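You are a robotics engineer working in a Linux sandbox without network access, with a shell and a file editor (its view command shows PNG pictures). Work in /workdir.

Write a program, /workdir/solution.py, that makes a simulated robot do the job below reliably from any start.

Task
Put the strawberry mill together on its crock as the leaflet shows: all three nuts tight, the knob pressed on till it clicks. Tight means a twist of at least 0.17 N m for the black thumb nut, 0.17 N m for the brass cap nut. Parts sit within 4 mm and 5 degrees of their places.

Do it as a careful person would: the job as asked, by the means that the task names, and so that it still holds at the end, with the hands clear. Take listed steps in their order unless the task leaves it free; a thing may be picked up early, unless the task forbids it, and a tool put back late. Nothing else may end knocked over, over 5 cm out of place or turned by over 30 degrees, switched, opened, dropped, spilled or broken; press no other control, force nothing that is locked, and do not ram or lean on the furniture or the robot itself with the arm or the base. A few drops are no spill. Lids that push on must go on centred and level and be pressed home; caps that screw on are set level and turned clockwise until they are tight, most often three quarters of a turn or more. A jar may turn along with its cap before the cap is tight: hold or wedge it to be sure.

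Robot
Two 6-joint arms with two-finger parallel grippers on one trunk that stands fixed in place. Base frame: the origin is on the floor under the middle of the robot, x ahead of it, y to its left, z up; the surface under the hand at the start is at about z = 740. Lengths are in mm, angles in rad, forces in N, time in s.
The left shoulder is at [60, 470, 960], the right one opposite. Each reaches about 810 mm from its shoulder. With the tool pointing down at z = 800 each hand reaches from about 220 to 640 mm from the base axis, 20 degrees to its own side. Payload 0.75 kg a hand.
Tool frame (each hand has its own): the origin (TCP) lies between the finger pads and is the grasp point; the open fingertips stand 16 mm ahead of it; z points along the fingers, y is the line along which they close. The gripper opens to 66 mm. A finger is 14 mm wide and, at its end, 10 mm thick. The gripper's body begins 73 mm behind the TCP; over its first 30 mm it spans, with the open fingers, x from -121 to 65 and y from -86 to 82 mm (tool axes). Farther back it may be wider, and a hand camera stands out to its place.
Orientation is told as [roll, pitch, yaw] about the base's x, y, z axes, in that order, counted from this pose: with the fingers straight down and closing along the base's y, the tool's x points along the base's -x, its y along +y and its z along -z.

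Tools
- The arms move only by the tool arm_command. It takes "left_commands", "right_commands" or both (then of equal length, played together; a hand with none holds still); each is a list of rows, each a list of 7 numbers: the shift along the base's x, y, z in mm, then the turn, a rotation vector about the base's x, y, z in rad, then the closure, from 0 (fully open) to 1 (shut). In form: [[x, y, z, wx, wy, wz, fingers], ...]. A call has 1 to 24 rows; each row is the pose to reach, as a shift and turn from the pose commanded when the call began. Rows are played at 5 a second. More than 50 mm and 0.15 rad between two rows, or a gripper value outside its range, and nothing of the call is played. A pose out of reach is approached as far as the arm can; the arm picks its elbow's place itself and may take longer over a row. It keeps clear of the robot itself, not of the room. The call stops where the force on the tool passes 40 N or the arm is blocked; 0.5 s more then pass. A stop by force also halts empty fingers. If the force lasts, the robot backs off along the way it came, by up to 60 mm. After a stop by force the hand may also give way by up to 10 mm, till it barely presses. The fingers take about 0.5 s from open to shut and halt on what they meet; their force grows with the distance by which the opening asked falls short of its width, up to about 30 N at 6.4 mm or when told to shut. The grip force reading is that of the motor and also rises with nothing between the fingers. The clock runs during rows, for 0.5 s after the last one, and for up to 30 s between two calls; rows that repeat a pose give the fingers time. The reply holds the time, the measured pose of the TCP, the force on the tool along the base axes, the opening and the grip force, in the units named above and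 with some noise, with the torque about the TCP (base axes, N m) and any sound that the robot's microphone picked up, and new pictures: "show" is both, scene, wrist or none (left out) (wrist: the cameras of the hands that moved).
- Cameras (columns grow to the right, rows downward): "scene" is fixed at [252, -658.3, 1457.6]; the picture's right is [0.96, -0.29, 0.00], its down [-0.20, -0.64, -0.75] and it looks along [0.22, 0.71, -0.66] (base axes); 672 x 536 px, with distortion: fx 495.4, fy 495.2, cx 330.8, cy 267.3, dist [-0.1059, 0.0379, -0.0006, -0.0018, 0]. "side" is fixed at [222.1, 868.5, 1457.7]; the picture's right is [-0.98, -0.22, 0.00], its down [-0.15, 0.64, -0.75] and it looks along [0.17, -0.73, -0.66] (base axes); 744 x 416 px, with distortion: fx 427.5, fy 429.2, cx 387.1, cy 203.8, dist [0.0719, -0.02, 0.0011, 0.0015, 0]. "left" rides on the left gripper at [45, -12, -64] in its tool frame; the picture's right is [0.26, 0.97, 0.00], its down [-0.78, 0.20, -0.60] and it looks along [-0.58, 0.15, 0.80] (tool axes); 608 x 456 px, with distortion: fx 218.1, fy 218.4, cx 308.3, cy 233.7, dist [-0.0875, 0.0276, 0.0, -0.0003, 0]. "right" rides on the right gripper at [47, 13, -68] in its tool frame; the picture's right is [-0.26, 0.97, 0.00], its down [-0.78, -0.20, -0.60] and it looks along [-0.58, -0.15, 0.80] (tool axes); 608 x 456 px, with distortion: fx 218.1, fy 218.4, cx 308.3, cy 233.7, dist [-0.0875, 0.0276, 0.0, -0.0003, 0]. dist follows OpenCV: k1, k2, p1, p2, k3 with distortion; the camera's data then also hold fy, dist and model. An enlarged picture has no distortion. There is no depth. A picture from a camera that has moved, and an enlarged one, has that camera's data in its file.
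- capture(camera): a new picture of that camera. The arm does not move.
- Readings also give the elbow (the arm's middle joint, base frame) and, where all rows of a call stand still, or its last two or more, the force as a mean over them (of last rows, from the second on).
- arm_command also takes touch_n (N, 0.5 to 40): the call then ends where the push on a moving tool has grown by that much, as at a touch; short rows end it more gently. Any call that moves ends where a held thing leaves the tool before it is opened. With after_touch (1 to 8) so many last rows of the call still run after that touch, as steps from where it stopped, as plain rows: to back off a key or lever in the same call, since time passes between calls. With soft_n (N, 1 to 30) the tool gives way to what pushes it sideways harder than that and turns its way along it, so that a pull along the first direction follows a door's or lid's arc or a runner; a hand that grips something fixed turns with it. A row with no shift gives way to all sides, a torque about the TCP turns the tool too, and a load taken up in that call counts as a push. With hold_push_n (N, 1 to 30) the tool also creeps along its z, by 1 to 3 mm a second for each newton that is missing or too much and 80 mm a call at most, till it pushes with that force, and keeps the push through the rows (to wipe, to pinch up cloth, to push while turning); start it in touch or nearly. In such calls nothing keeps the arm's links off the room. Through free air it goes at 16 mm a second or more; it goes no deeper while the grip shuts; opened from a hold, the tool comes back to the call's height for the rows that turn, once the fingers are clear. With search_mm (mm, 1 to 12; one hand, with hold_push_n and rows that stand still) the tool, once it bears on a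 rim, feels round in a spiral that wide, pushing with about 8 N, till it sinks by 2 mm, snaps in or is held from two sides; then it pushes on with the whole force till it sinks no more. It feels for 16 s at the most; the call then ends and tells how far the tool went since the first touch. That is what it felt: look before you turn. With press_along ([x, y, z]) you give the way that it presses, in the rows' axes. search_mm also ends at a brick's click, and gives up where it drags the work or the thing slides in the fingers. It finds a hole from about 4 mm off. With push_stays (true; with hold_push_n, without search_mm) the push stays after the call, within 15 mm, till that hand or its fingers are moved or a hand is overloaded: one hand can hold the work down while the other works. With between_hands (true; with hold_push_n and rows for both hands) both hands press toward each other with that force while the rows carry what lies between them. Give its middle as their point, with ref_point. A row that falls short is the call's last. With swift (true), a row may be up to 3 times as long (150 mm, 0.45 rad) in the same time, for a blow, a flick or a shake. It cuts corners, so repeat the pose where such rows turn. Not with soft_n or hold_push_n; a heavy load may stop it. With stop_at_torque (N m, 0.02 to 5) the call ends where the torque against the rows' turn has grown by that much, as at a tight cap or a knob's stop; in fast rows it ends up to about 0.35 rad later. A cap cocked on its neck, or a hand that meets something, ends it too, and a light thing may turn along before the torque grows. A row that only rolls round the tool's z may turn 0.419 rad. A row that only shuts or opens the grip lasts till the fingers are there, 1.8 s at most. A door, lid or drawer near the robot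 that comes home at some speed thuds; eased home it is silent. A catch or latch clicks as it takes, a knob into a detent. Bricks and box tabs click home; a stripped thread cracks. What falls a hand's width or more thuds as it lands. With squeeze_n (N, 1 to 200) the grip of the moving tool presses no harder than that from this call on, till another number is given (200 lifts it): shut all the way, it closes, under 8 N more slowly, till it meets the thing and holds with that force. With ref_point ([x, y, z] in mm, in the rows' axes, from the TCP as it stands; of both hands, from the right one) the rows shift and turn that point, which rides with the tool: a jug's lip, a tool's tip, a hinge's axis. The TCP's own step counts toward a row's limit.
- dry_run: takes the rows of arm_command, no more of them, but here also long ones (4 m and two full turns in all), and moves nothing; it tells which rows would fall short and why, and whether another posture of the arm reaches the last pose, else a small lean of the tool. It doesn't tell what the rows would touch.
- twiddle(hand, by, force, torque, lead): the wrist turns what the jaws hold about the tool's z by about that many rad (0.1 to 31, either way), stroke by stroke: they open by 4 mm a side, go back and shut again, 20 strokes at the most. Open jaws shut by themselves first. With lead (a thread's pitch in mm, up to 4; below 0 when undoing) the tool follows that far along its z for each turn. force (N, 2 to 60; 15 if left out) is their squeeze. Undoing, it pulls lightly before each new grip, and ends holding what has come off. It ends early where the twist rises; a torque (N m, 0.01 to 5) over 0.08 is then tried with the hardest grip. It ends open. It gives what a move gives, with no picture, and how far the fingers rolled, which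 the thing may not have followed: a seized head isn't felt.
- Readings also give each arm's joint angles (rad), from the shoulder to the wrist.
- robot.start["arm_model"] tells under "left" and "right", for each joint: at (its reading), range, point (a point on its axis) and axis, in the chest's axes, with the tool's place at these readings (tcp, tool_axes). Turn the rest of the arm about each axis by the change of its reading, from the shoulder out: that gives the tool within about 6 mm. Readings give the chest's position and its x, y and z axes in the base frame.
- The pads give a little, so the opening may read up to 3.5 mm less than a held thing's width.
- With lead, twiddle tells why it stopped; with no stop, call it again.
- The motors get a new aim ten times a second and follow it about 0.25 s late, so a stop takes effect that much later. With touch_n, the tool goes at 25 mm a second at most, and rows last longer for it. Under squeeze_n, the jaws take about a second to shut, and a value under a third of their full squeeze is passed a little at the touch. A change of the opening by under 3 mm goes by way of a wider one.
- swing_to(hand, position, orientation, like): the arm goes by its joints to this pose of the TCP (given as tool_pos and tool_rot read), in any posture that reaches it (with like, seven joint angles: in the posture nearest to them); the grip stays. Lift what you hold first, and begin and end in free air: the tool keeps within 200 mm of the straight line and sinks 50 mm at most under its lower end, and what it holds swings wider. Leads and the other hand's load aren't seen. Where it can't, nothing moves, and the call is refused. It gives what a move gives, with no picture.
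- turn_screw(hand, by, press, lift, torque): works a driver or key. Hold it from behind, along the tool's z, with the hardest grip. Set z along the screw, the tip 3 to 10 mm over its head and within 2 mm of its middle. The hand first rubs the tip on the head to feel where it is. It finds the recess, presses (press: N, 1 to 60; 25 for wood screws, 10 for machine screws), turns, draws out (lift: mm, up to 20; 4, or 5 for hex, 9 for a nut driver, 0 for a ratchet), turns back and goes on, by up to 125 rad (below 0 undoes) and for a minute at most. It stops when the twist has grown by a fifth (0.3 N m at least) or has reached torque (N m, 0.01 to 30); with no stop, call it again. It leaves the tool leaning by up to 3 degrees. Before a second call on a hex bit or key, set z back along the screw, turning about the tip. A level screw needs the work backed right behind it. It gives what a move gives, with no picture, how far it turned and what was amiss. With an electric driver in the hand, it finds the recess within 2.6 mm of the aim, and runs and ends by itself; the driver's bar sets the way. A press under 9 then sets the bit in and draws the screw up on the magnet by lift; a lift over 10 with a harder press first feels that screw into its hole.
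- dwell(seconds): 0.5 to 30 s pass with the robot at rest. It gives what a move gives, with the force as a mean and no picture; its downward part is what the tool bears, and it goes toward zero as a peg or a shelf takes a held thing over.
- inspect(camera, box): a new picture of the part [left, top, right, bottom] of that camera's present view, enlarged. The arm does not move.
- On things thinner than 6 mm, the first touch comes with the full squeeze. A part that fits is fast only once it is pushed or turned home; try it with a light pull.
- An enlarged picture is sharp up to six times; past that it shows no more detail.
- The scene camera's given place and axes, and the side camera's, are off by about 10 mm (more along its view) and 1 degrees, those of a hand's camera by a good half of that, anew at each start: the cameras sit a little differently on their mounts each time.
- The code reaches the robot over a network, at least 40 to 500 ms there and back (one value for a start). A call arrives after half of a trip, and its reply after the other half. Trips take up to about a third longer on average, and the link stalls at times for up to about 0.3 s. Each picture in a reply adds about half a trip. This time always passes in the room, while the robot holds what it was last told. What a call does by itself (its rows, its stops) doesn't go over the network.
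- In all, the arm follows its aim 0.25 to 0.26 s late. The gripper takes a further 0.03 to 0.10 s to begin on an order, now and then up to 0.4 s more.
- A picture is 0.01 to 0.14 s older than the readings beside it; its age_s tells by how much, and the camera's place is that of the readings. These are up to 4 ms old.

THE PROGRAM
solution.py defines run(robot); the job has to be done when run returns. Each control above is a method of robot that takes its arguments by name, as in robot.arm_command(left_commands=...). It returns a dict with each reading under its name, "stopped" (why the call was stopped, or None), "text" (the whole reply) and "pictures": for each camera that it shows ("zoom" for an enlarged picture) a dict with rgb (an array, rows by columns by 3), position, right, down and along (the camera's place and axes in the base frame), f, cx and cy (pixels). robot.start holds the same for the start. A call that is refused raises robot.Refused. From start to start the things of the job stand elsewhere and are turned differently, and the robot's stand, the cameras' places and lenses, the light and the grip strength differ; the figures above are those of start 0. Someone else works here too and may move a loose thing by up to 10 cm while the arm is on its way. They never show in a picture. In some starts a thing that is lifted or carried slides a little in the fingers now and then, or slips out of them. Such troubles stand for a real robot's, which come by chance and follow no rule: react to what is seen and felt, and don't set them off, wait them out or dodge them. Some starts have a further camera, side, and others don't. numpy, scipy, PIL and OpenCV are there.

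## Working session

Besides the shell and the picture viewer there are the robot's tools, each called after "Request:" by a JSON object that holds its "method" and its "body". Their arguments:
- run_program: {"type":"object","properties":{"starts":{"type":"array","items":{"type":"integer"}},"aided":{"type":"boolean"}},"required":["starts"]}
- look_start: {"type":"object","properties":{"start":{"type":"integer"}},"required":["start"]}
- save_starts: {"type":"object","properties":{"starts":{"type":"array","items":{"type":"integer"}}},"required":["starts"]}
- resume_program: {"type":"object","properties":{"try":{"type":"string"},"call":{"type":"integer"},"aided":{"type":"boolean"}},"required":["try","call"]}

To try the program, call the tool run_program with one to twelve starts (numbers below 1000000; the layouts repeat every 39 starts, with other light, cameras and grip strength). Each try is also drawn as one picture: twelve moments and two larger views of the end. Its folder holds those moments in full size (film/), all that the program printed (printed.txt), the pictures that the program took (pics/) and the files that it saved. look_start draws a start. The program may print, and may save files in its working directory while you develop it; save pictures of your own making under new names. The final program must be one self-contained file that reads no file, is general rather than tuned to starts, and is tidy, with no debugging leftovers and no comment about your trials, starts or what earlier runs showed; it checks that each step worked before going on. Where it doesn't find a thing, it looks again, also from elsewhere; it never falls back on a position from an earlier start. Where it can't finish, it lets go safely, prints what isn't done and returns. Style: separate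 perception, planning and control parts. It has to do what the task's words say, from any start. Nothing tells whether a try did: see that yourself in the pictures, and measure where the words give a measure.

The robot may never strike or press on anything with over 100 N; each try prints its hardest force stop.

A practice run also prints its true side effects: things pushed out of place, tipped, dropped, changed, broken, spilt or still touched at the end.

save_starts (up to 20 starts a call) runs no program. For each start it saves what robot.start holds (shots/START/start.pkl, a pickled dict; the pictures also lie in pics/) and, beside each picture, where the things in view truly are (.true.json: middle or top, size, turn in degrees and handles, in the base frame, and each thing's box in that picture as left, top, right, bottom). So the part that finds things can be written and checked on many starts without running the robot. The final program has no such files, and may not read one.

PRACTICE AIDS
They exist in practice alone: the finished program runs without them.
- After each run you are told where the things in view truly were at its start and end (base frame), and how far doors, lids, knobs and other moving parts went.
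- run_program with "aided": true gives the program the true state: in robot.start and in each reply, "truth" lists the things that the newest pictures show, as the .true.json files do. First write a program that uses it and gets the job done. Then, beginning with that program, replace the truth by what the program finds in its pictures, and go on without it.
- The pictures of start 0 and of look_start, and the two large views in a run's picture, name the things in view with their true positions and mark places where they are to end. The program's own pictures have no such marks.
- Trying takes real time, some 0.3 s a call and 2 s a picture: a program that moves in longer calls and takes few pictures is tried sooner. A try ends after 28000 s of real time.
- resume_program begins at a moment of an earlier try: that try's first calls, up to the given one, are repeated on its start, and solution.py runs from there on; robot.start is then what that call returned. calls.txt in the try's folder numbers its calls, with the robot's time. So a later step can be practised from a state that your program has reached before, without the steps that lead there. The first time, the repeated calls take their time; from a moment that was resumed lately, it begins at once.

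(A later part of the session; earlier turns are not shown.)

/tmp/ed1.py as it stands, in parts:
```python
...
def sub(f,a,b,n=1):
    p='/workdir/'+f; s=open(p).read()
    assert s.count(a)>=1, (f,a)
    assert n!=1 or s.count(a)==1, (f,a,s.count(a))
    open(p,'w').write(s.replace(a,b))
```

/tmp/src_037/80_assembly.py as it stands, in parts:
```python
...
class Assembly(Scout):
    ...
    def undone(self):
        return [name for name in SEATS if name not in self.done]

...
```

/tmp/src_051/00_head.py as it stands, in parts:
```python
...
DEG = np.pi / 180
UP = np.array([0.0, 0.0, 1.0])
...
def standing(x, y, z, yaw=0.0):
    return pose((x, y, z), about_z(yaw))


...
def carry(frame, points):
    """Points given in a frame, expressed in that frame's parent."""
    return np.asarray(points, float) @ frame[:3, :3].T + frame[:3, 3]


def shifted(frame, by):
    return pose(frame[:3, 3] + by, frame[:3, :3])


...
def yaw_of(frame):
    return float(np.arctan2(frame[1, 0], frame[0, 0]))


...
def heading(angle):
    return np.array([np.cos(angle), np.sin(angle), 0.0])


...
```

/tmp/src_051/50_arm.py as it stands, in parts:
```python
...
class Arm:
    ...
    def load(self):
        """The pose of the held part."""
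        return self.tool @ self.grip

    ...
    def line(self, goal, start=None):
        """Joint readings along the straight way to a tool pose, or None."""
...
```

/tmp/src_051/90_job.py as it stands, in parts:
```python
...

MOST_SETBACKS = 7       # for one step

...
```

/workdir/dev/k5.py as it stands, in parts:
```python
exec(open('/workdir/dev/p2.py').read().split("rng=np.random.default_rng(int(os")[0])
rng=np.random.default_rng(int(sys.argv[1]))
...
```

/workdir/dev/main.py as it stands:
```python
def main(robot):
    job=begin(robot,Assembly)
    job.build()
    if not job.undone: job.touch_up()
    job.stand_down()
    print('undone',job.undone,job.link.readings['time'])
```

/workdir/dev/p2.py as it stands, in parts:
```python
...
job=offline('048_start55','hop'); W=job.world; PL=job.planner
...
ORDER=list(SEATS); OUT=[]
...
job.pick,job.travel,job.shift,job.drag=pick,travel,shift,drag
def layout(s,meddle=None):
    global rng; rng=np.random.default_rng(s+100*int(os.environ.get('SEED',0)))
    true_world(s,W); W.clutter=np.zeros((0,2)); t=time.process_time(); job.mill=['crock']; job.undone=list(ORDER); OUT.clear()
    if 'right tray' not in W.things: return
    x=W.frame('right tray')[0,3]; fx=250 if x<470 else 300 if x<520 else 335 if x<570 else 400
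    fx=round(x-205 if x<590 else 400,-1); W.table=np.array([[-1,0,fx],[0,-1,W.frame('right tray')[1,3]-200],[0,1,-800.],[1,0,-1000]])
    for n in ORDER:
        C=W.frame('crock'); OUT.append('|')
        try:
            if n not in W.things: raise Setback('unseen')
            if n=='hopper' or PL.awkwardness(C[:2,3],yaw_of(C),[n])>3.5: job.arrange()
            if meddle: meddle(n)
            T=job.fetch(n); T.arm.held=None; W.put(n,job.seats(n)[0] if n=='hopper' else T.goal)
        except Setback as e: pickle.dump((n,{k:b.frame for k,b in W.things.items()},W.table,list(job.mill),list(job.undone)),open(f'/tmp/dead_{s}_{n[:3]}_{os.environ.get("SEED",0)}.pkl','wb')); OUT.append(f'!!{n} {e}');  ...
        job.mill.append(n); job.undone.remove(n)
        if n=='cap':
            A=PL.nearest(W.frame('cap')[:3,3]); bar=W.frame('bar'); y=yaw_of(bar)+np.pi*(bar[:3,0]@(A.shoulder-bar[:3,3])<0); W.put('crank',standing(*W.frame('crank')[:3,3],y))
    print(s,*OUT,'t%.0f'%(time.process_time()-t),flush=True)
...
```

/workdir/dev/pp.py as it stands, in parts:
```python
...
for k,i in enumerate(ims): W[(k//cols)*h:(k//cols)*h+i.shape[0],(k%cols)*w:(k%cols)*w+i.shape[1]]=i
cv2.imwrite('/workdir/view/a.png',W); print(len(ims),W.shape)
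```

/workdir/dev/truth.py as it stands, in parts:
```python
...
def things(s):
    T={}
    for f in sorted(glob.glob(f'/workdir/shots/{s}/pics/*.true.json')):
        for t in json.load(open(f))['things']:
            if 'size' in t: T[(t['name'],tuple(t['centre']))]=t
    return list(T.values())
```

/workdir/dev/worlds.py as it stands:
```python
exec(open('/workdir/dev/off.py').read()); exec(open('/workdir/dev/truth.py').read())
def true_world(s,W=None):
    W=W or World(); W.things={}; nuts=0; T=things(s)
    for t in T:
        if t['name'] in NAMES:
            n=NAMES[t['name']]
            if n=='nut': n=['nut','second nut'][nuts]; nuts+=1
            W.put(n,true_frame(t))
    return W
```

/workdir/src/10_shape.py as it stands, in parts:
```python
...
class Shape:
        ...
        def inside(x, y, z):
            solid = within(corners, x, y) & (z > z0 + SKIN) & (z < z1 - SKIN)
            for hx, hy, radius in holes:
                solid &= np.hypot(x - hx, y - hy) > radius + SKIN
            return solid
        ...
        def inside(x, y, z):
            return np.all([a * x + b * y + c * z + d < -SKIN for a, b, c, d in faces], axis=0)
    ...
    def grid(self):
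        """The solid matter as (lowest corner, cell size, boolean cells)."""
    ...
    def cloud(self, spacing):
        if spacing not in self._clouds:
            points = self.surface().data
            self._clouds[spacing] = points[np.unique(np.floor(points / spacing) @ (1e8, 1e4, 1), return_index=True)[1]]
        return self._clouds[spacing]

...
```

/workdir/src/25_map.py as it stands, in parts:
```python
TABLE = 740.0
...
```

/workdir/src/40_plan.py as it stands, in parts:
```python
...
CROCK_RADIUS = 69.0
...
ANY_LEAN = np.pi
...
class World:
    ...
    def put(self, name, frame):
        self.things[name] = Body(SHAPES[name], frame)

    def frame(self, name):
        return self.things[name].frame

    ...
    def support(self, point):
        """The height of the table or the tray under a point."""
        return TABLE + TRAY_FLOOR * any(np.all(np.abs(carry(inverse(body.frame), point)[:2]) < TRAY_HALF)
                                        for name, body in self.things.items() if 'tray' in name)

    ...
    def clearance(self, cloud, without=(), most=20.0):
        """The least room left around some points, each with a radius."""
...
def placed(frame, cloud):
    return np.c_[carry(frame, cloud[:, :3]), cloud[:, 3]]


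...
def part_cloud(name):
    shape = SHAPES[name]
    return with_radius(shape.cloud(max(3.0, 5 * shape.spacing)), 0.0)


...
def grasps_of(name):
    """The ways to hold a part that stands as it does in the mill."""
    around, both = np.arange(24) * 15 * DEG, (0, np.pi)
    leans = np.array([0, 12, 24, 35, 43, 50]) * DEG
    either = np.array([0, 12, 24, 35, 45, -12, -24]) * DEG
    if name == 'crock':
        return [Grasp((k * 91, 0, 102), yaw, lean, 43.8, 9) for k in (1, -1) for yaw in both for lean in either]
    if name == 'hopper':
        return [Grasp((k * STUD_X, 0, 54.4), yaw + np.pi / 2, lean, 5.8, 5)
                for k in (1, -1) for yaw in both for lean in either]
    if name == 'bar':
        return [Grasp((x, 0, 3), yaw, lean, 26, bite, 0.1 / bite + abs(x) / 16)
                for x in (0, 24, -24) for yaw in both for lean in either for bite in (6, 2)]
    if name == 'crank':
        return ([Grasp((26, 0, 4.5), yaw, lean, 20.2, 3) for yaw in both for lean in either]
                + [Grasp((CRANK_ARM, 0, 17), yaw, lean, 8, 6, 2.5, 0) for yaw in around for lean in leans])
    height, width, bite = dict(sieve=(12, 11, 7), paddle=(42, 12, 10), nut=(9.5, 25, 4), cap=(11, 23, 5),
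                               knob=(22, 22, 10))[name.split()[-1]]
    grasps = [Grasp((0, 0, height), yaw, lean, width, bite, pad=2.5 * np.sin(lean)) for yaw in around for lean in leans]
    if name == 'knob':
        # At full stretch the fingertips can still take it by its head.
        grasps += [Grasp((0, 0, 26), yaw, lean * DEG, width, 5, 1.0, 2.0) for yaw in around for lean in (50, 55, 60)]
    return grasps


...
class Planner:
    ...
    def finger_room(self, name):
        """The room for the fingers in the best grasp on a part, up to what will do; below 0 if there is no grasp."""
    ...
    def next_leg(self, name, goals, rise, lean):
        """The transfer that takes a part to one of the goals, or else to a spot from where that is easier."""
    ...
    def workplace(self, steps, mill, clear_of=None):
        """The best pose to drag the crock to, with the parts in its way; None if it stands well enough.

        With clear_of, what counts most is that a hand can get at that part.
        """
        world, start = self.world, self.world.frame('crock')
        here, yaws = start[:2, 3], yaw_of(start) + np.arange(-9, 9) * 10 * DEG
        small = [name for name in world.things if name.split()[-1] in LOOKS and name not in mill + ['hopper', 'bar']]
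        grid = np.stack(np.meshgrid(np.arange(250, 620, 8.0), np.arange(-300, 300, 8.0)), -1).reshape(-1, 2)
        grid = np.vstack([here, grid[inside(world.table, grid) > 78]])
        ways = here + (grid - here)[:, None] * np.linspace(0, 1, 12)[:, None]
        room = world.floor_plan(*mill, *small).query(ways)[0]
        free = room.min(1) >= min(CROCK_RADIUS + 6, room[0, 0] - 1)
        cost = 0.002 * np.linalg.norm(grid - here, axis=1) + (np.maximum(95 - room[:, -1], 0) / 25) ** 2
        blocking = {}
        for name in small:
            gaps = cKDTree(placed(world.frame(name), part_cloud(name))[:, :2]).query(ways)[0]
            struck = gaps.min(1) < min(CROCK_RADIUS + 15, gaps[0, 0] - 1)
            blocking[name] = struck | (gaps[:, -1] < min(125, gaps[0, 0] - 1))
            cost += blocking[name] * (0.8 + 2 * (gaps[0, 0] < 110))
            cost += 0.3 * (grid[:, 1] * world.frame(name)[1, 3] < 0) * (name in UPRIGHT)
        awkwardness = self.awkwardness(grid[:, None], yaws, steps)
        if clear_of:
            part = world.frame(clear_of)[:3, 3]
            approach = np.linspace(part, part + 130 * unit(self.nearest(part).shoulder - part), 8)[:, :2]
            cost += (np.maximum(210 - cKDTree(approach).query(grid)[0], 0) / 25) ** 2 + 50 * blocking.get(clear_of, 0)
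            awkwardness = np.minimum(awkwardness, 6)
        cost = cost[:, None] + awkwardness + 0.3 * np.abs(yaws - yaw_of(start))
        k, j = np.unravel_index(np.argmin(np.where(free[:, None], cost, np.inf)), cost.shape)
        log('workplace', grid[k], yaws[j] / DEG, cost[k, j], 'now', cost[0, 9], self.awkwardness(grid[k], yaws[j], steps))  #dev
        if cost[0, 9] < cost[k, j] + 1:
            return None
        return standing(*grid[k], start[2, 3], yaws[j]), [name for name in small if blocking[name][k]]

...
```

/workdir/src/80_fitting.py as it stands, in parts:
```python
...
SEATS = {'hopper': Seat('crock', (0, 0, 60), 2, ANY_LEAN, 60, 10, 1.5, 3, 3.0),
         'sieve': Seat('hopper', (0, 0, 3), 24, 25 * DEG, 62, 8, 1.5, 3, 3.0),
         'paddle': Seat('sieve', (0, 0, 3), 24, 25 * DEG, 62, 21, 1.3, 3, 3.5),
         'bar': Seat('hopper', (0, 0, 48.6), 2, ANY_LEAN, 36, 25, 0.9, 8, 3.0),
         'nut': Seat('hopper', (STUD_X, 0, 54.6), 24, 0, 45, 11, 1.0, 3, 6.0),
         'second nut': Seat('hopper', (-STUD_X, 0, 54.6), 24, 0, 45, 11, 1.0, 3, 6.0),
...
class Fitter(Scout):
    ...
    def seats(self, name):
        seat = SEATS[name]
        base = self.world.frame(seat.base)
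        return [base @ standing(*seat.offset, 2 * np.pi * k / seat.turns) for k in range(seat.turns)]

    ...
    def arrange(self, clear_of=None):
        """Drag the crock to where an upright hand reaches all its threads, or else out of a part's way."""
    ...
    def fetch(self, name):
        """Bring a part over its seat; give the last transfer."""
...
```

```bash
cd /workdir && cat > /tmp/e1.py <<'EOF'
exec(open('/tmp/ed1.py').read())
sub('src/40_plan.py',"""            awkwardness = np.minimum(awkwardness, 6)
""","""            ears = grid[:, None, None] + np.multiply.outer((83, -83), np.c_[np.cos(yaws), np.sin(yaws)])
            gaps = cKDTree(placed(world.frame(clear_of), part_cloud(clear_of))[:, :2]).query(ears)[0].min(1)
            awkwardness = np.minimum(awkwardness, 6) + (np.maximum(60 - gaps, 0) / 8) ** 2
""")
sub('src/40_plan.py',"""        With clear_of, what counts most is that a hand can get at that part.
""","""        With clear_of, what counts most is that a hand can get at that part and that no ear hangs over it.
""")
EOF
python /tmp/e1.py && dev/build.sh dev/harness.py dev/main.py && cat > dev/p6.py <<'EOF'
# dead-end census: a part near the mill, a part moved after a relay, the mill moved
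src=open('/workdir/dev/p2.py').read(); exec(src[:src.index('def layout')])
seed=int(os.environ.get('SEED',0)); bad=tot=0
def table():
    x=W.frame('right tray')[0,3]; fx=round(x-205 if x<590 else 400,-1); W.clutter=np.zeros((0,2))
    W.table=np.array([[-1,0,fx],[0,-1,W.frame('right tray')[1,3]-200],[0,1,-800.],[1,0,-1000]])
def free_at(n,F):
    cl=placed(shifted(F,6*UP),part_cloud(n)); return W.clearance(cl,[n])>5.5 and inside(W.table,cl[:,:3]).min()>2
def hard(n):
    cl=placed(W.frame(n),part_cloud(n))
    return any(W.clearance(cl+(0,0,up,0),[n],3)<2 for up in (40,70,100)) or PL.finger_room(n)<0
def attempt(s,n,kind):
    global bad,tot
    tot+=1
    if not hard(n): return
    state=(n,{k:b.frame for k,b in W.things.items()},W.table,list(job.mill),list(job.undone)); OUT.clear(); t=time.process_time()
    for k in range(3):
        try: T=job.fetch(n); T.arm.held=None; break
        except Setback as e: OUT.append('!!')
    else:
        bad+=1; pickle.dump(state,open(f'/tmp/dead_{s}_{n[:3]}{tot}_{seed}.pkl','wb'))
    if '!!' in OUT or '!in' in ''.join(OUT) or '!out' in OUT or os.environ.get('V'): print(s,tot,kind,n,state[1][n][:2,3].round(),'crock',state[1]['crock'][:2,3].round(),*OUT,'t%.0f'%(time.process_time()-t),flush=True)
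    job.missing={}
if sys.argv[1]=='71':
    true_world(32,W); table(); job.mill=['crock']; job.undone=ORDER[3:]; W.put('crock',standing(329,177,TABLE,117*DEG))
    for n in ORDER[:3]: W.put(n,job.seats(n)[0]); job.mill.append(n)
    W.put('bar',standing(355,-23,740,np.pi/2)); os.environ['V']='1'; attempt(71,'bar','x'); sys.exit()
for s in map(int,sys.argv[1:]):
    rng=np.random.default_rng(s+100*seed); true_world(s,W)
    if 'right tray' not in W.things or any(n not in W.things for n in ORDER): continue
    table(); job.mill=['crock']; job.undone=list(ORDER); job.arrange()
    for n in ORDER:
        keep=dict(W.things)
        for rep in range(2):
            for _ in range(300):
                p=W.frame('crock')[:3,3]+rng.uniform(80,190 if n in('bar','hopper') else 130)*heading(rng.uniform(0,6.3)); F=standing(*p[:2],W.support(p),rng.uniform(0,6.3))
                if free_at(n,F): W.put(n,F); attempt(s,n,'near'); break
            W.things=dict(keep)
        W.put(n,job.seats(n)[0]); job.mill.append(n); job.undone.remove(n)
print('dead',bad,'of',tot)
EOF
timeout 200 python dev/p6.py 71; (timeout 420 python dev/p6.py 32 0 3 6 9 12 > /tmp/a.txt 2>&1 & timeout 420 python dev/p6.py 15 18 21 24 27 30 > /tmp/b.txt 2>&1; wait); cut -c1-250 /tmp/a.txt /tmp/b.txt
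```

```text
3385 solution.py
32 3 near sieve [432.  93.] crock [330. 156.] ->[330, 156]26 !! sie:r35/3.4 t64
9 81 near nut [447. 112.] crock [362. 148.] ->[362, 148]-150 !! !! !! t21
dead 0 of 90
```

```bash
cd /workdir && cat > /tmp/t.py <<'EOF'
src=open('/workdir/dev/p6.py').read(); exec(src[:src.index("if sys.argv[1]")])
true_world(32,W); table(); job.mill=['crock']; job.undone=ORDER[3:]; W.put('crock',standing(329,177,TABLE,117*DEG))
for n in ORDER[:3]: W.put(n,job.seats(n)[0]); job.mill.append(n)
print({n:b.frame[:3,3].round() for n,b in W.things.items()})
for y in (-23,-20,-17):
    W.put('bar',standing(355,y,740,np.pi/2)); cl=placed(W.frame('bar'),part_cloud('bar'))
    t=time.process_time()
    print([W.clearance(cl+(0,0,up,0),['bar'],30) for up in (40,70,100)],PL.finger_room('bar'))
    T=PL.next_leg('bar',job.seats('bar'),36,ANY_LEAN); print(T and (T.arm.side,T.cost,T.goal[:3,3]),time.process_time()-t)
EOF
python /tmp/t.py
```

```text
{'crock': array([329., 177., 740.]), 'hopper': array([329., 177., 800.]), 'sieve': array([329., 177., 803.]), 'paddle': array([329., 177., 806.]), 'bar': array([ 455., -255.,  756.]), 'crank': array([ 278., -397.,  740.]), 'nut': array([ 394., -150.,  740.]), 'second nut': array([ 272., -101.,  740.]), 'cap': array([ 480., -308.,  744.]), 'knob': array([ 265., -161.,  740.]), 'right tray': array([ 455., -305.,  740.]), 'left tray': array([459., 371., 740.]), 'leaflet': array([660.,  24., 740.])}
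[30, np.float64(20.1412973464526), np.float64(5.972592301356128)] 6.0
('left', np.float64(0.3433552929819044), array([329. , 177. , 848.6])) 0.9397548709999999
[30, np.float64(19.481138517228892), np.float64(3.0846001244017343)] 6.0
('left', np.float64(0.34393371502427605), array([329. , 177. , 848.6])) 0.2632334410000001
[30, np.float64(19.270642362326686), np.float64(-1.165185417304865)] 6.0
None 10.718264783
```

```bash
cd /workdir && sed -i "s/standing(355,-23,740,np.pi\/2))/standing(355,-15,740,np.pi\/2))/" dev/p6.py && timeout 200 python dev/p6.py 71; ls /tmp/dead_9_*; cat dev/p4.py
```

```text
71 1 x bar [355. -15.] crock [329. 177.] ->[329, 177]147 bar:l12/0.5 bar:l0/0.3 t13
/tmp/dead_9_bar1_0.pkl
/tmp/dead_9_nut81_0.pkl
/tmp/dead_9_pad1_0.pkl
/tmp/dead_9_pad5_0.pkl
exec(open('/workdir/dev/worlds.py').read())
ims=[]
for run,call,xs,ys in (('041_start39',557,(-70,10),(60,130)),('041_start44',None,(20,110),(-130,-55)),('040_start21',666,(100,170),(60,130))):
    fs=sorted(glob.glob(f'/workdir/runs/{run}/fit*_{"cap" if "21" in run else "nut"}*.pkl'))
    s=int(run.split('start')[1])%39; W=true_world(s); T=W.frame('right tray')
    best=None
    for f in fs:
        d=loadfit(f); B=d['B'][0].moved(d['move']); loc=carry(inverse(T),B.middle)
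        if xs[0]<loc[0]<xs[1] and ys[0]<loc[1]<ys[1] and loc[2]<20 and d['score']>0.45:
            if best is None or d['p'].eye[2]>best[0]['p'].eye[2]: best=d,B,loc
    d,B,loc=best; tr=min((b for n,b in W.things.items() if b.shape is B.shape),key=lambda b:norm(b.middle-B.middle))
    T2=shifted(T,B.middle-tr.middle); print(run,d['file'][-22:],loc,B.middle-tr.middle)
    ims.append(ortho(d['p'],T2,xs,ys,16,7))
tile(ims,3)
```

```bash
cd /workdir && cat > dev/p7.py <<'EOF'
# replay a dead end and draw it
src=open('/workdir/dev/p6.py').read(); exec(src[:src.index("if sys.argv[1]")])
ims=[]
for f in sys.argv[1:]:
    n,fr,W.table,job.mill,job.undone=pickle.load(open(f,'rb')); W.things={}; W.clutter=np.zeros((0,2))
    for k,F in fr.items(): W.put(k,F)
    im=np.full((500,1100,3),255,np.uint8)
    def draw(col):
        for k,b in W.things.items():
            P=carry(b.frame,b.shape.cloud(5.0)); P=P[P[:,2]>TABLE+8] if 'tray' in k else P
            for x,y,z in P: cv2.circle(im,(int(550-y),int(750-x)),0,(0,0,255) if k==n else col,-1)
    draw((0,0,0)); cv2.line(im,(0,int(750-W.table[0,2])),(1100,int(750-W.table[0,2])),(255,0,0))
    os.environ['V']='1'; attempt(0,n,'x'); draw((0,160,0)); ims.append(im)
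cv2.imwrite('/workdir/view/a.png',np.vstack(ims))
EOF
python dev/p7.py /tmp/dead_9_nut81_0.pkl
```

```text
0 1 x nut [447. 112.] crock [362. 148.] ->[362, 148]-150 !! !! !! t20
```

View /workdir/view/a.png

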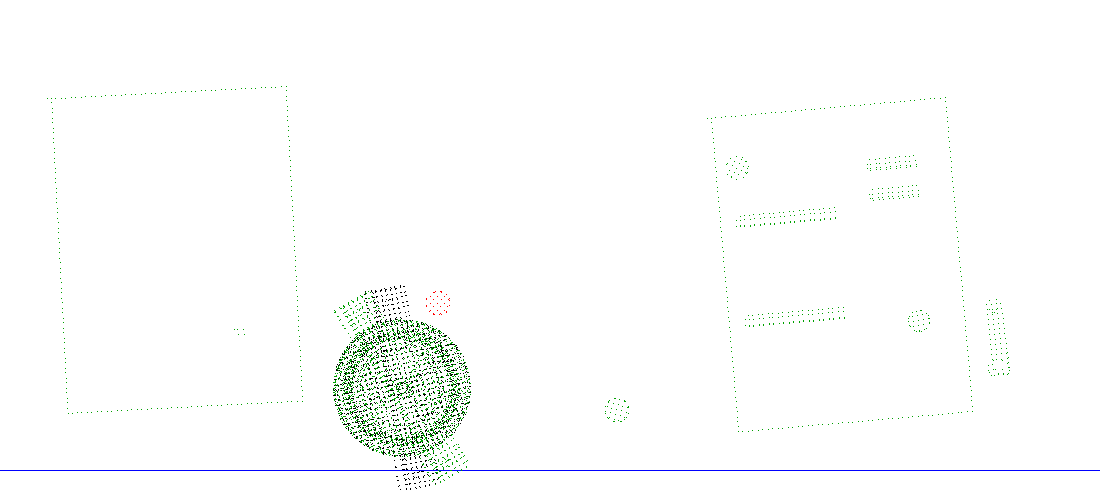

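```bash
cd /workdir && cat > /tmp/e1.py <<'EOF'
exec(open('/tmp/ed1.py').read())
sub('src/40_plan.py',"""            struck = gaps.min(1) < min(CROCK_RADIUS + 15, gaps[0, 0] - 1)
""","""            struck = gaps.min(1) < min(CROCK_RADIUS + (2 if name == clear_of else 15), gaps[0, 0] - 1)
""")
EOF
python /tmp/e1.py && dev/build.sh dev/harness.py dev/main.py && python dev/p7.py /tmp/dead_9_nut81_0.pkl; sed -n 1,3p runs/057_start77/calls.txt; grep -n -i "left the tool\|stopped" runs/057_start77/calls.txt | head; python dev/pp.py 057_start77 370 560 7 0.36
```

```text
3385 solution.py
0 1 x nut [447. 112.] crock [362. 148.] sec:r0/0.1 ->[362, -92]160 nut:l0/0.2 nut:l12/0.5 nut:r0/0.6 t11
1 3.4 s arm_command
2 4.2 s arm_command
3 7.8 s arm_command
190 190
38 (990, 1533, 3)
```

View /workdir/view/a.png

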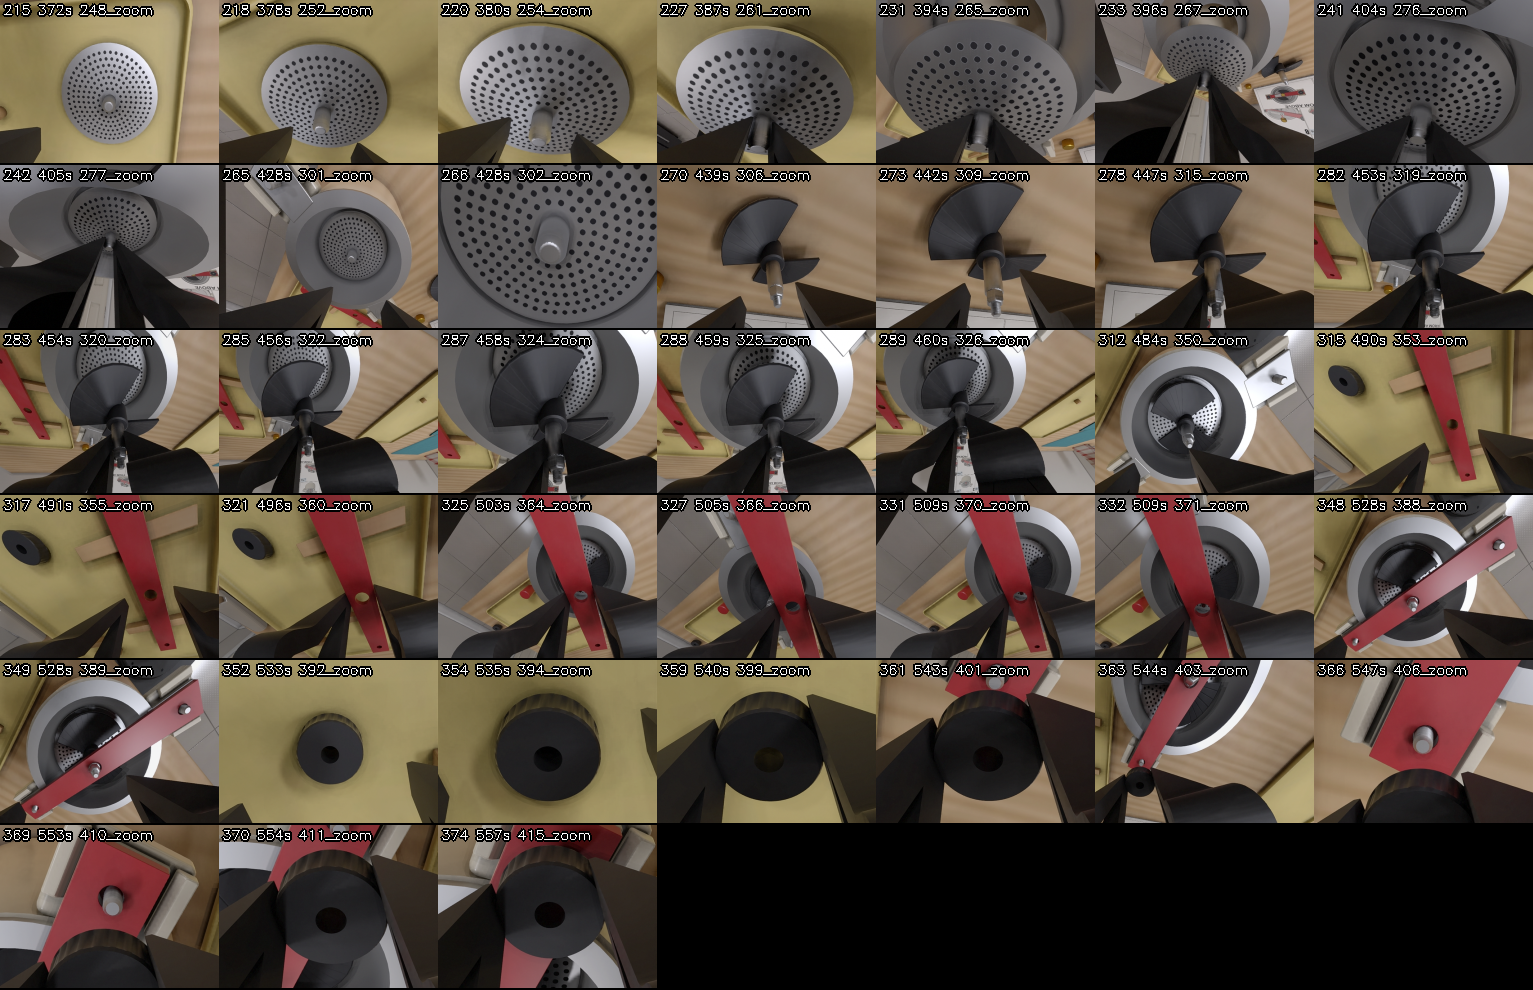

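```bash
cd /workdir && python dev/pp.py 057_start77 235 372 7 0.36; awk '$1>=140 && $1<=216' runs/057_start77/calls.txt | awk '{printf "%s:%s:%s ", $1,$2,substr($4,1,3)}'; ls runs/057_start77 | head -20
```

```text
190 190
25 (660, 1533, 3)
140:270.6:arm 141:272.0:arm 142:273.6:arm 143:274.6:arm 144:277.2:arm 145:277.3:ins 146:279.3:arm 147:283.7:arm 148:283.8:ins 149:285.6:arm 150:285.7:ins 151:287.0:arm 152:288.0:arm 153:289.4:arm 154:289.5:ins 155:291.7:arm 156:292.6:arm 157:293.4:arm 158:294.2:arm 159:295.2:arm 160:296.8:arm 161:297.6:arm 162:298.8:arm 163:304.2:arm 164:304.3:cap 165:306.6:arm 166:306.7:cap 167:309.0:arm 168:309.1:ins 169:310.9:arm 170:315.8:arm 171:315.9:ins 172:317.5:arm 173:317.6:ins 174:319.1:arm 175:320.1:arm 176:321.1:arm 177:322.5:arm 178:322.6:ins 179:322.9:ins 180:323.9:arm 181:324.8:arm 182:325.6:arm 183:326.6:arm 184:328.1:arm 185:328.9:arm 186:330.8:arm 187:335.6:arm 188:335.7:cap 189:338.0:arm 190:338.1:cap 191:340.4:arm 192:340.6:ins 193:342.8:arm 194:347.8:arm 195:347.8:ins 196:349.4:arm 197:349.6:ins 198:351.1:arm 199:352.1:arm 200:353.0:arm 201:354.5:arm 202:354.6:ins 203:356.3:arm 204:357.1:arm 205:357.9:arm 206:358.7:arm 207:360.3:arm 208:361.1:arm 209:362.5:arm 210:367.4:arm 211:367.4:cap 212:369.7:arm 213:369.8:cap 214:372.1:arm 215:372.2:ins 216:374.0:arm calls.txt
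film
film.png
pics
printed.txt
solution.py
```

View /workdir/view/a.png

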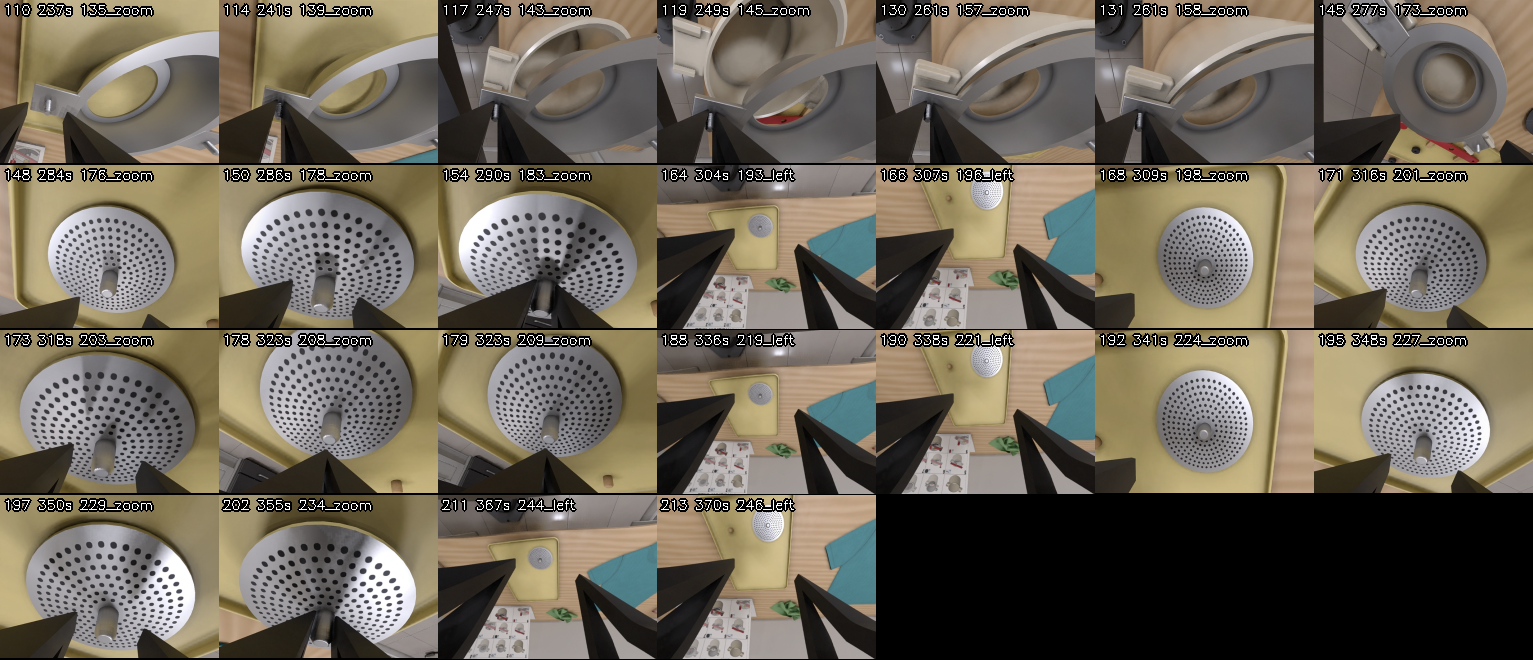

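```bash
cd /workdir && python - <<'EOF'
import cv2,numpy as np,glob
ims=[]
for f in ['runs/057_start77/pics/183_zoom.png','runs/057_start77/pics/234_zoom.png','runs/057_start77/pics/261_zoom.png','runs/057_start77/pics/276_zoom.png']:
    im=(255*(cv2.imread(f)/255.)**.6).astype(np.uint8); h,w=im.shape[:2]
    im=im[int(h*.5):,int(w*.3):int(w*.7)]; ims.append(cv2.resize(im,(380,int(380*im.shape[0]/im.shape[1])),interpolation=cv2.INTER_CUBIC))
H=max(i.shape[0] for i in ims); cv2.imwrite('view/a.png',np.hstack([np.pad(i,((0,H-i.shape[0]),(0,2),(0,0))) for i in ims]))
EOF
for r in runs/05[016]_*/; do awk -v r=$r '/fetch sieve/{f=1;l=$0} f&&/shut/{s=$3} f&&/ grip /{print r,l,s,$0; f=0}' $r/log.txt; done 2>/dev/null | cut -c6-150 | head -30; cat runs/057_start77/pics/183_zoom.json | head -c 600
```

```text
050_start100/ [132] fetch sieve left 0.08 0.0 33 33 10.6 [144] grip 10.6 [-0.02 -0.32 21.43] [ 0.1 -0. ]
050_start101/ [129] fetch sieve left 0.09 0.0 33 33 10.9 [140] grip 10.9 [-0.09 -0.24 20.75] [0.3 0. ]
050_start102/ [265] fetch sieve right 1.17 24.0 33 33 10.2 [282] grip 10.2 [ 6.4   0.37 22.24] [0.5 0.5]
050_start103/ [281] fetch sieve left 1.59 24.0 33 33 10.6 [293] grip 10.6 [ 6.73 -0.06 20.96] [ 0.1 -0.4]
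050_start103/ [314] fetch sieve left 1.6 24.0 33 33 11.0 [329] grip 11.0 [ 7.41 -0.14 21.88] [-0.2 -0.2]
050_start103/ [353] fetch sieve left 1.61 24.0 33 33 11.1 [367] grip 11.1 [ 6.03 -0.26 22.45] [ 0.1 -0.3]
050_start92/ [191] fetch sieve right 0.55 12.0 33 33 10.6 [207] grip 10.6 [ 3.26  0.16 21.63] [-0.1  0.3]
050_start93/ [205] fetch sieve left 0.81 12.0 33 33 10.9 [216] grip 10.9 [ 4.75 -0.46 22.37] [ 0.4 -0.3]
050_start94/ [201] fetch sieve right 0.61 12.0 33 33 10.7 [215] grip 10.7 [ 3.97  0.04 21.32] [-0.  1.]
050_start95/ [150] fetch sieve left 0.08 0.0 33 33 10.5 [162] grip 10.5 [ 0.2  -0.05 21.57] [-0.  -0.3]
050_start96/ [168] fetch sieve left 0.18 0.0 33 33 10.9 [178] grip 10.9 [ 0.68 -0.07 20.25] [0.2 0.2]
050_start97/ [141] fetch sieve left 0.12 0.0 33 33 10.7 [150] grip 10.7 [-0.22  0.31 20.93] [ 0.3 -0. ]
050_start98/ [186] fetch sieve right 0.45 12.0 33 33 10.4 [198] grip 10.4 [ 4.53 -0.01 22.4 ] [ 0.2 -0.3]
050_start99/ [153] fetch sieve left 0.18 12.0 33 33 10.7 [167] grip 10.8 [ 2.52  0.13 21.83] [-0.3 -0.5]
051_start103/ [198] fetch sieve left 1.19 24.0 33 33 10.5 [208] grip 10.5 [ 7.49 -0.13 20.8 ] [-0.  -0.5]
051_start104/ [143] fetch sieve left 0.1 0.0 33 33 10.6 [154] grip 10.6 [-0.29 -0.15 20.73] [0. 0.]
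051_start105/ [144] fetch sieve left 0.9 24.0 33 33 10.7 [160] grip 10.7 [ 6.09  0.01 21.73] [ 0.1 -0.2]
051_start117/ [131] fetch sieve left 0.22 0.0 33 33 10.6 [145] grip 10.5 [ 0.44 -0.49 21.02] [ 0.4 -0.1]
051_start118/ [162] fetch sieve left 1.22 24.0 33 33 10.8 [171] grip 10.8 [ 7.    0.03 21.09] [-0.2  0.3]
051_start119/ [166] fetch sieve left 0.13 0.0 33 33 10.6 [180] grip 10.6 [ 1.83 -0.3  21.1 ] [ 0.2 -0.1]
051_start120/ [144] fetch sieve left 0.86 24.0 33 33 10.7 [155] grip 10.7 [ 7.39 -0.14 22.62] [0.1 0.1]
051_start121/ [145] fetch sieve left 0.2 0.0 33 33 10.7 [155] grip 10.7 [-0.82 -0.01 20.7 ] [ 0.1 -0. ]
051_start122/ [140] fetch sieve left 0.12 0.0 33 33 10.5 [151] grip 10.5 [ 0.8   0.04 21.44] [ 0.5 -0.2]
051_start123/ [181] fetch sieve right 0.24 12.0 33 33 10.8 [193] grip 10.8 [ 4.19 -0.18 23.16] [ 0.4 -0.3]
051_start124/ [181] fetch sieve left 0.1 0.0 33 33 10.9 [197] grip 10.9 [ 1.64 -0.2  21.96] [-0.2 -0.3]
051_start125/ [205] fetch sieve right 0.77 12.0 33 33 10.8 [217] grip 10.8 [ 3.54 -0.15 22.61] [ 0.2 -0.2]
056_start31/ [163] fetch sieve left 0.1 0.0 33 33 10.6 [179] grip 10.6 [ 0.47  0.02 20.72] [0.3 0. ]
056_start37/ [154] fetch sieve left 0.16 0.0 33 33 10.7 [163] grip 10.7 [ 2.01  0.18 21.4 ] [-0.8 -0.2]
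056_start38/ [192] fetch sieve left 0.94 24.0 33 33 10.9 [204] grip 10.9 [ 7.5  -0.16 22.34] [0.2 0.1]
{"position": [412.0, 411.2, 834.1], "right": [0.4771, -0.866, -0.1497], "down": [-0.3751, -0.3548, 0.8564], "along": [-0.7947, -0.3523, -0.4942], "f": 401.4, "cx": 300.1, "cy": 390.5, "age_s": 0.105}
```

View /workdir/view/a.png

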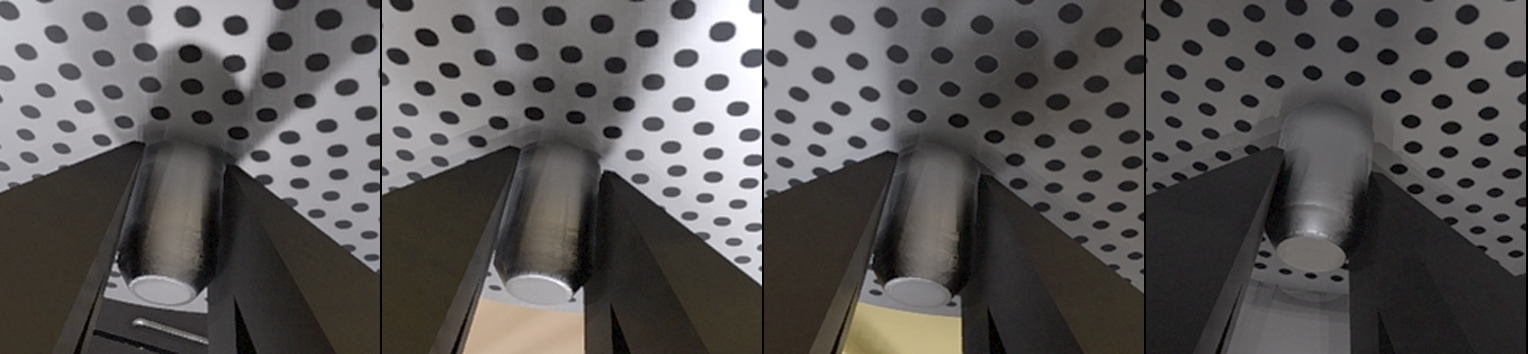

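```bash
cd /workdir && python - <<'EOF'
import glob,re,collections
S=collections.defaultdict(lambda:[0,0]); 
for f in sorted(glob.glob('runs/0[45]*/log.txt')):
    if f[5:8]<'044': continue
    last=None; ev=[]
    for l in open(f):
        m=re.match(r'\[(\d+)\] fetch (second nut|\w+) (\w+) (\S+) (\S+)',l)
        if m: last=(m[2].split()[-1],abs(round(float(m[5])))); S[last][0]+=1; n0=int(m[1])
        elif ' shift ' in l: last=(l.split()[2],'shift'); S[last][0]+=1; n0=int(l[1:l.index(']')])
        elif 'SETBACK' in l and ('slipped' in l or 'not in the fingers' in l) and last:
            S[last][1]+=1; ev.append((last,int(l[1:l.index(']')])-n0)); last=None
    if ev: print(f[5:-8],ev)
for k in sorted(S,key=str): print(k,S[k],end='; ')
EOF
```

```text
047_start45 [(('hopper', 35), 15), (('cap', 0), 17)]
047_start55 [(('hopper', 35), 17)]
047_start58 [(('hopper', 0), 16), (('bar', 'shift'), 13)]
047_start61 [(('hopper', 0), 13)]
048_start79 [(('crank', 0), 12)]
049_start83 [(('bar', 'shift'), 14)]
049_start88 [(('sieve', 'shift'), 12)]
049_start90 [(('bar', 'shift'), 20)]
049_start91 [(('crank', 'shift'), 12)]
050_start100 [(('crank', 35), 13)]
050_start102 [(('hopper', 35), 14)]
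050_start95 [(('crank', 'shift'), 12), (('cap', 'shift'), 11)]
050_start96 [(('crank', 0), 14)]
051_start117 [(('bar', 'shift'), 13)]
051_start124 [(('sieve', 0), 18)]
('bar', 'shift') [45, 4]; ('bar', 0) [43, 0]; ('bar', 12) [16, 0]; ('bar', 24) [13, 0]; ('bar', 35) [2, 0]; ('cap', 'shift') [51, 1]; ('cap', 0) [70, 1]; ('crank', 'shift') [53, 2]; ('crank', 0) [41, 2]; ('crank', 12) [18, 0]; ('crank', 24) [4, 0]; ('crank', 35) [9, 1]; ('crank', 45) [1, 0]; ('hopper', 'shift') [7, 0]; ('hopper', 0) [43, 2]; ('hopper', 12) [14, 0]; ('hopper', 24) [16, 0]; ('hopper', 35) [8, 3]; ('hopper', 45) [3, 0]; ('knob', 'shift') [57, 0]; ('knob', 0) [69, 0]; ('nut', 'shift') [56, 0]; ('nut', 0) [151, 0]; ('paddle', 'shift') [31, 0]; ('paddle', 0) [44, 0]; ('paddle', 12) [13, 0]; ('paddle', 24) [16, 0]; ('second', 'shift') [46, 0]; ('sieve', 'shift') [23, 1]; ('sieve', 0) [50, 1]; ('sieve', 12) [17, 0]; ('sieve', 24) [23, 0]; 
```

```bash
cd /workdir && sed -i 's/^MOST_SETBACKS = 7       #/MOST_SETBACKS = 10      #/' src/90_job.py && dev/build.sh dev/harness.py dev/main.py && rm -f /tmp/dead_*; (SEED=1 timeout 480 python dev/p6.py 1 4 7 10 13 16 19 22 > /tmp/a.txt 2>&1 & SEED=1 timeout 480 python dev/p6.py 25 28 31 34 37 2 5 8 > /tmp/b.txt 2>&1; wait); cut -c1-250 /tmp/a.txt /tmp/b.txt
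```

```text
3385 solution.py
1 8 near bar [434.   0.] crock [ 386. -100.] !! !! !! t7
10 62 near bar [619. -18.] crock [ 482. -116.] ->[618, -132]-11 bar:l45/5.4 ->[482, -116]-1 bar:l12/0.5 bar:l0/0.4 bar:l0/0.4 !! bar:l0/0.4 bar:l0/0.4 bar:l0/0.4 bar:l0/0.4 !! bar:l0/0.4 bar:l0/0.4 bar:l0/0.4 bar:l0/0.4 !! t30
28 26 near bar [450.  -4.] crock [322. -92.] ->[322, -28]-23 ->[322, -92]-13 !! ->[322, -28]-23 ->[322, -92]-13 !! ->[322, -28]-23 ->[322, -92]-13 !! t12
```

```bash
cd /workdir && ls /tmp/dead_*; sed -i 's/cv2.circle(im,(int(550-y),int(750-x)),0,/cv2.circle(im,(int(550-y),int(750-x)),1,/' dev/p7.py; python dev/p7.py /tmp/dead_1_* /tmp/dead_10_* /tmp/dead_28_* | cut -c1-150; python -c "
import cv2; im=cv2.imread('view/a.png'); cv2.imwrite('view/a.png',cv2.resize(im,None,fx=.6,fy=.6,interpolation=cv2.INTER_AREA))"
```

```text
/tmp/dead_10_bar62_1.pkl
/tmp/dead_1_bar8_1.pkl
/tmp/dead_28_bar26_1.pkl
0 1 x bar [434.   0.] crock [ 386. -100.] !! !! !! t7
0 2 x bar [619. -18.] crock [ 482. -116.] ->[618, -132]-11 bar:l45/5.4 ->[482, -116]-1 bar:l12/0.5 bar:l0/0.4 bar:l0/0.4 !! bar:l0/0.4 bar:l0/0.4 bar:
0 3 x bar [450.  -4.] crock [322. -92.] ->[322, -28]-23 ->[322, -92]-13 !! ->[322, -28]-23 ->[322, -92]-13 !! ->[322, -28]-23 ->[322, -92]-13 !! t8
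```

View /workdir/view/a.png

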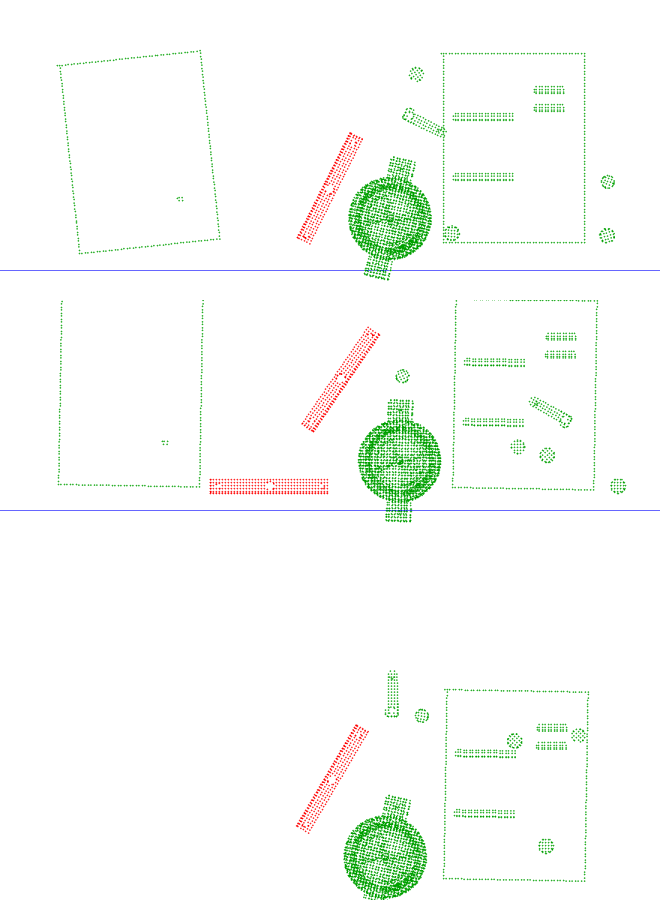

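```bash
cd /workdir && cat > /tmp/e1.py <<'EOF'
exec(open('/tmp/ed1.py').read())
sub('src/40_plan.py',"for x in (0, 24, -24) for yaw in both","for x in (0, 24, -24, 70, -70) for yaw in both")
EOF
python /tmp/e1.py && dev/build.sh dev/harness.py dev/main.py && python dev/p7.py /tmp/dead_1_* /tmp/dead_28_* | cut -c1-150; cat > dev/p8.py <<'EOF'
# dead-end census: a part is moved after it was set down on the way
src=open('/workdir/dev/p6.py').read(); exec(src[:src.index("if sys.argv[1]")])
for s in map(int,sys.argv[1:]):
    rng=np.random.default_rng(s+100*seed); true_world(s,W)
    if 'right tray' not in W.things or any(n not in W.things for n in ORDER): continue
    table(); job.mill=['crock']; job.undone=list(ORDER); job.arrange()
    for n in ORDER:
        seats=job.seats(n); T=PL.next_leg(n,seats,SEATS[n].rise,SEATS[n].lean) if n in os.environ.get('N',ORDER) else None
        if T and not any(T.goal is g for g in seats):
            W.put(n,T.goal); keep=dict(W.things)
            for rep in range(5):
                for _ in range(300):
                    p=T.goal[:3,3]+rng.uniform(40,110)*heading(rng.uniform(0,6.3)); F=standing(*p[:2],W.support(p),yaw_of(T.goal)+rng.uniform(-.4,.4))
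                    if free_at(n,F): W.put(n,F); attempt(s,n,'relay'); break
                W.things=dict(keep)
        W.put(n,job.seats(n)[0]); job.mill.append(n); job.undone.remove(n)
    print('.',s,bad,tot,flush=True)
EOF
sed -i 's/    if not hard(n): return/    if not hard(n) and not os.environ.get("ALL"): return/' dev/p6.py; rm /tmp/dead_*
(ALL=1 N=bar timeout 360 python dev/p8.py 32 31 37 29 33 34 35 9 0 2 3 4 5 6 > /tmp/a.txt 2>&1 & timeout 360 python dev/p8.py 7 8 11 12 13 14 15 16 17 18 > /tmp/b.txt 2>&1; wait); cut -c1-200 /tmp/a.txt /tmp/b.txt | paste -sd' ' | fold -w 200
```

```text
3385 solution.py
0 2 x bar [450.  -4.] crock [322. -92.] ->[322, -28]-23 ->[322, -92]-13 !! ->[322, -28]-23 ->[322, -92]-13 !! ->[322, -28]-23 ->[322, -92]-13 !! t11
. 32 0 5 . 31 0 10 . 37 0 15 . 29 0 20 . 33 0 25 . 34 0 30 . 35 0 30 . 9 0 35 . 0 0 40 . 2 0 45 . 3 0 45 . 4 0 50 . 5 0 55 . 6 0 55 . 7 0 30 . 8 0 45 . 11 0 70 . 12 0 100 . 13 0 130 . 14 0 150 . 15 0 
160 . 16 0 180 . 17 0 210 . 18 0 240
```

```bash
cd /workdir; cut -c1-200 /tmp/a.txt /tmp/b.txt | grep -v '^\. '; pgrep -fa "dev/p" ; grep -n "MOST_SETBACKS =" src/90_job.py; grep -n "70, -70" src/40_plan.py; dev/build.sh && diff /tmp/solution_057.py solution.py; awk 'length>120' solution.py; ls -d runs/05[6-9]_* | cut -d_ -f1 | uniq -c
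```

```text
7:MOST_SETBACKS = 10      # for one step
146:                for x in (0, 24, -24, 70, -70) for yaw in both for lean in either for bite in (6, 2)]
3250 solution.py
1406c1406
<                 for x in (0, 24, -24) for yaw in both for lean in either for bite in (6, 2)]
---
>                 for x in (0, 24, -24, 70, -70) for yaw in both for lean in either for bite in (6, 2)]
1725c1725
<         With clear_of, what counts most is that a hand can get at that part.
---
>         With clear_of, what counts most is that a hand can get at that part and that no ear hangs over it.
1739c1739
<             struck = gaps.min(1) < min(CROCK_RADIUS + 15, gaps[0, 0] - 1)
---
>             struck = gaps.min(1) < min(CROCK_RADIUS + (2 if name == clear_of else 15), gaps[0, 0] - 1)
1748c1748,1750
<             awkwardness = np.minimum(awkwardness, 6)
---
>             ears = grid[:, None, None] + np.multiply.outer((83, -83), np.c_[np.cos(yaws), np.sin(yaws)])
>             gaps = cKDTree(placed(world.frame(clear_of), part_cloud(clear_of))[:, :2]).query(ears)[0].min(1)
>             awkwardness = np.minimum(awkwardness, 6) + (np.maximum(60 - gaps, 0) / 8) ** 2
3159c3161
< MOST_SETBACKS = 7       # for one step
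---
> MOST_SETBACKS = 10      # for one step
      3 runs/056
     12 runs/057
```

```bash
cd /workdir && cp solution.py /tmp/solution_058.py && rm -rf /tmp/src_058 && cp -r src /tmp/src_058 && echo saved
```

```text
saved
```

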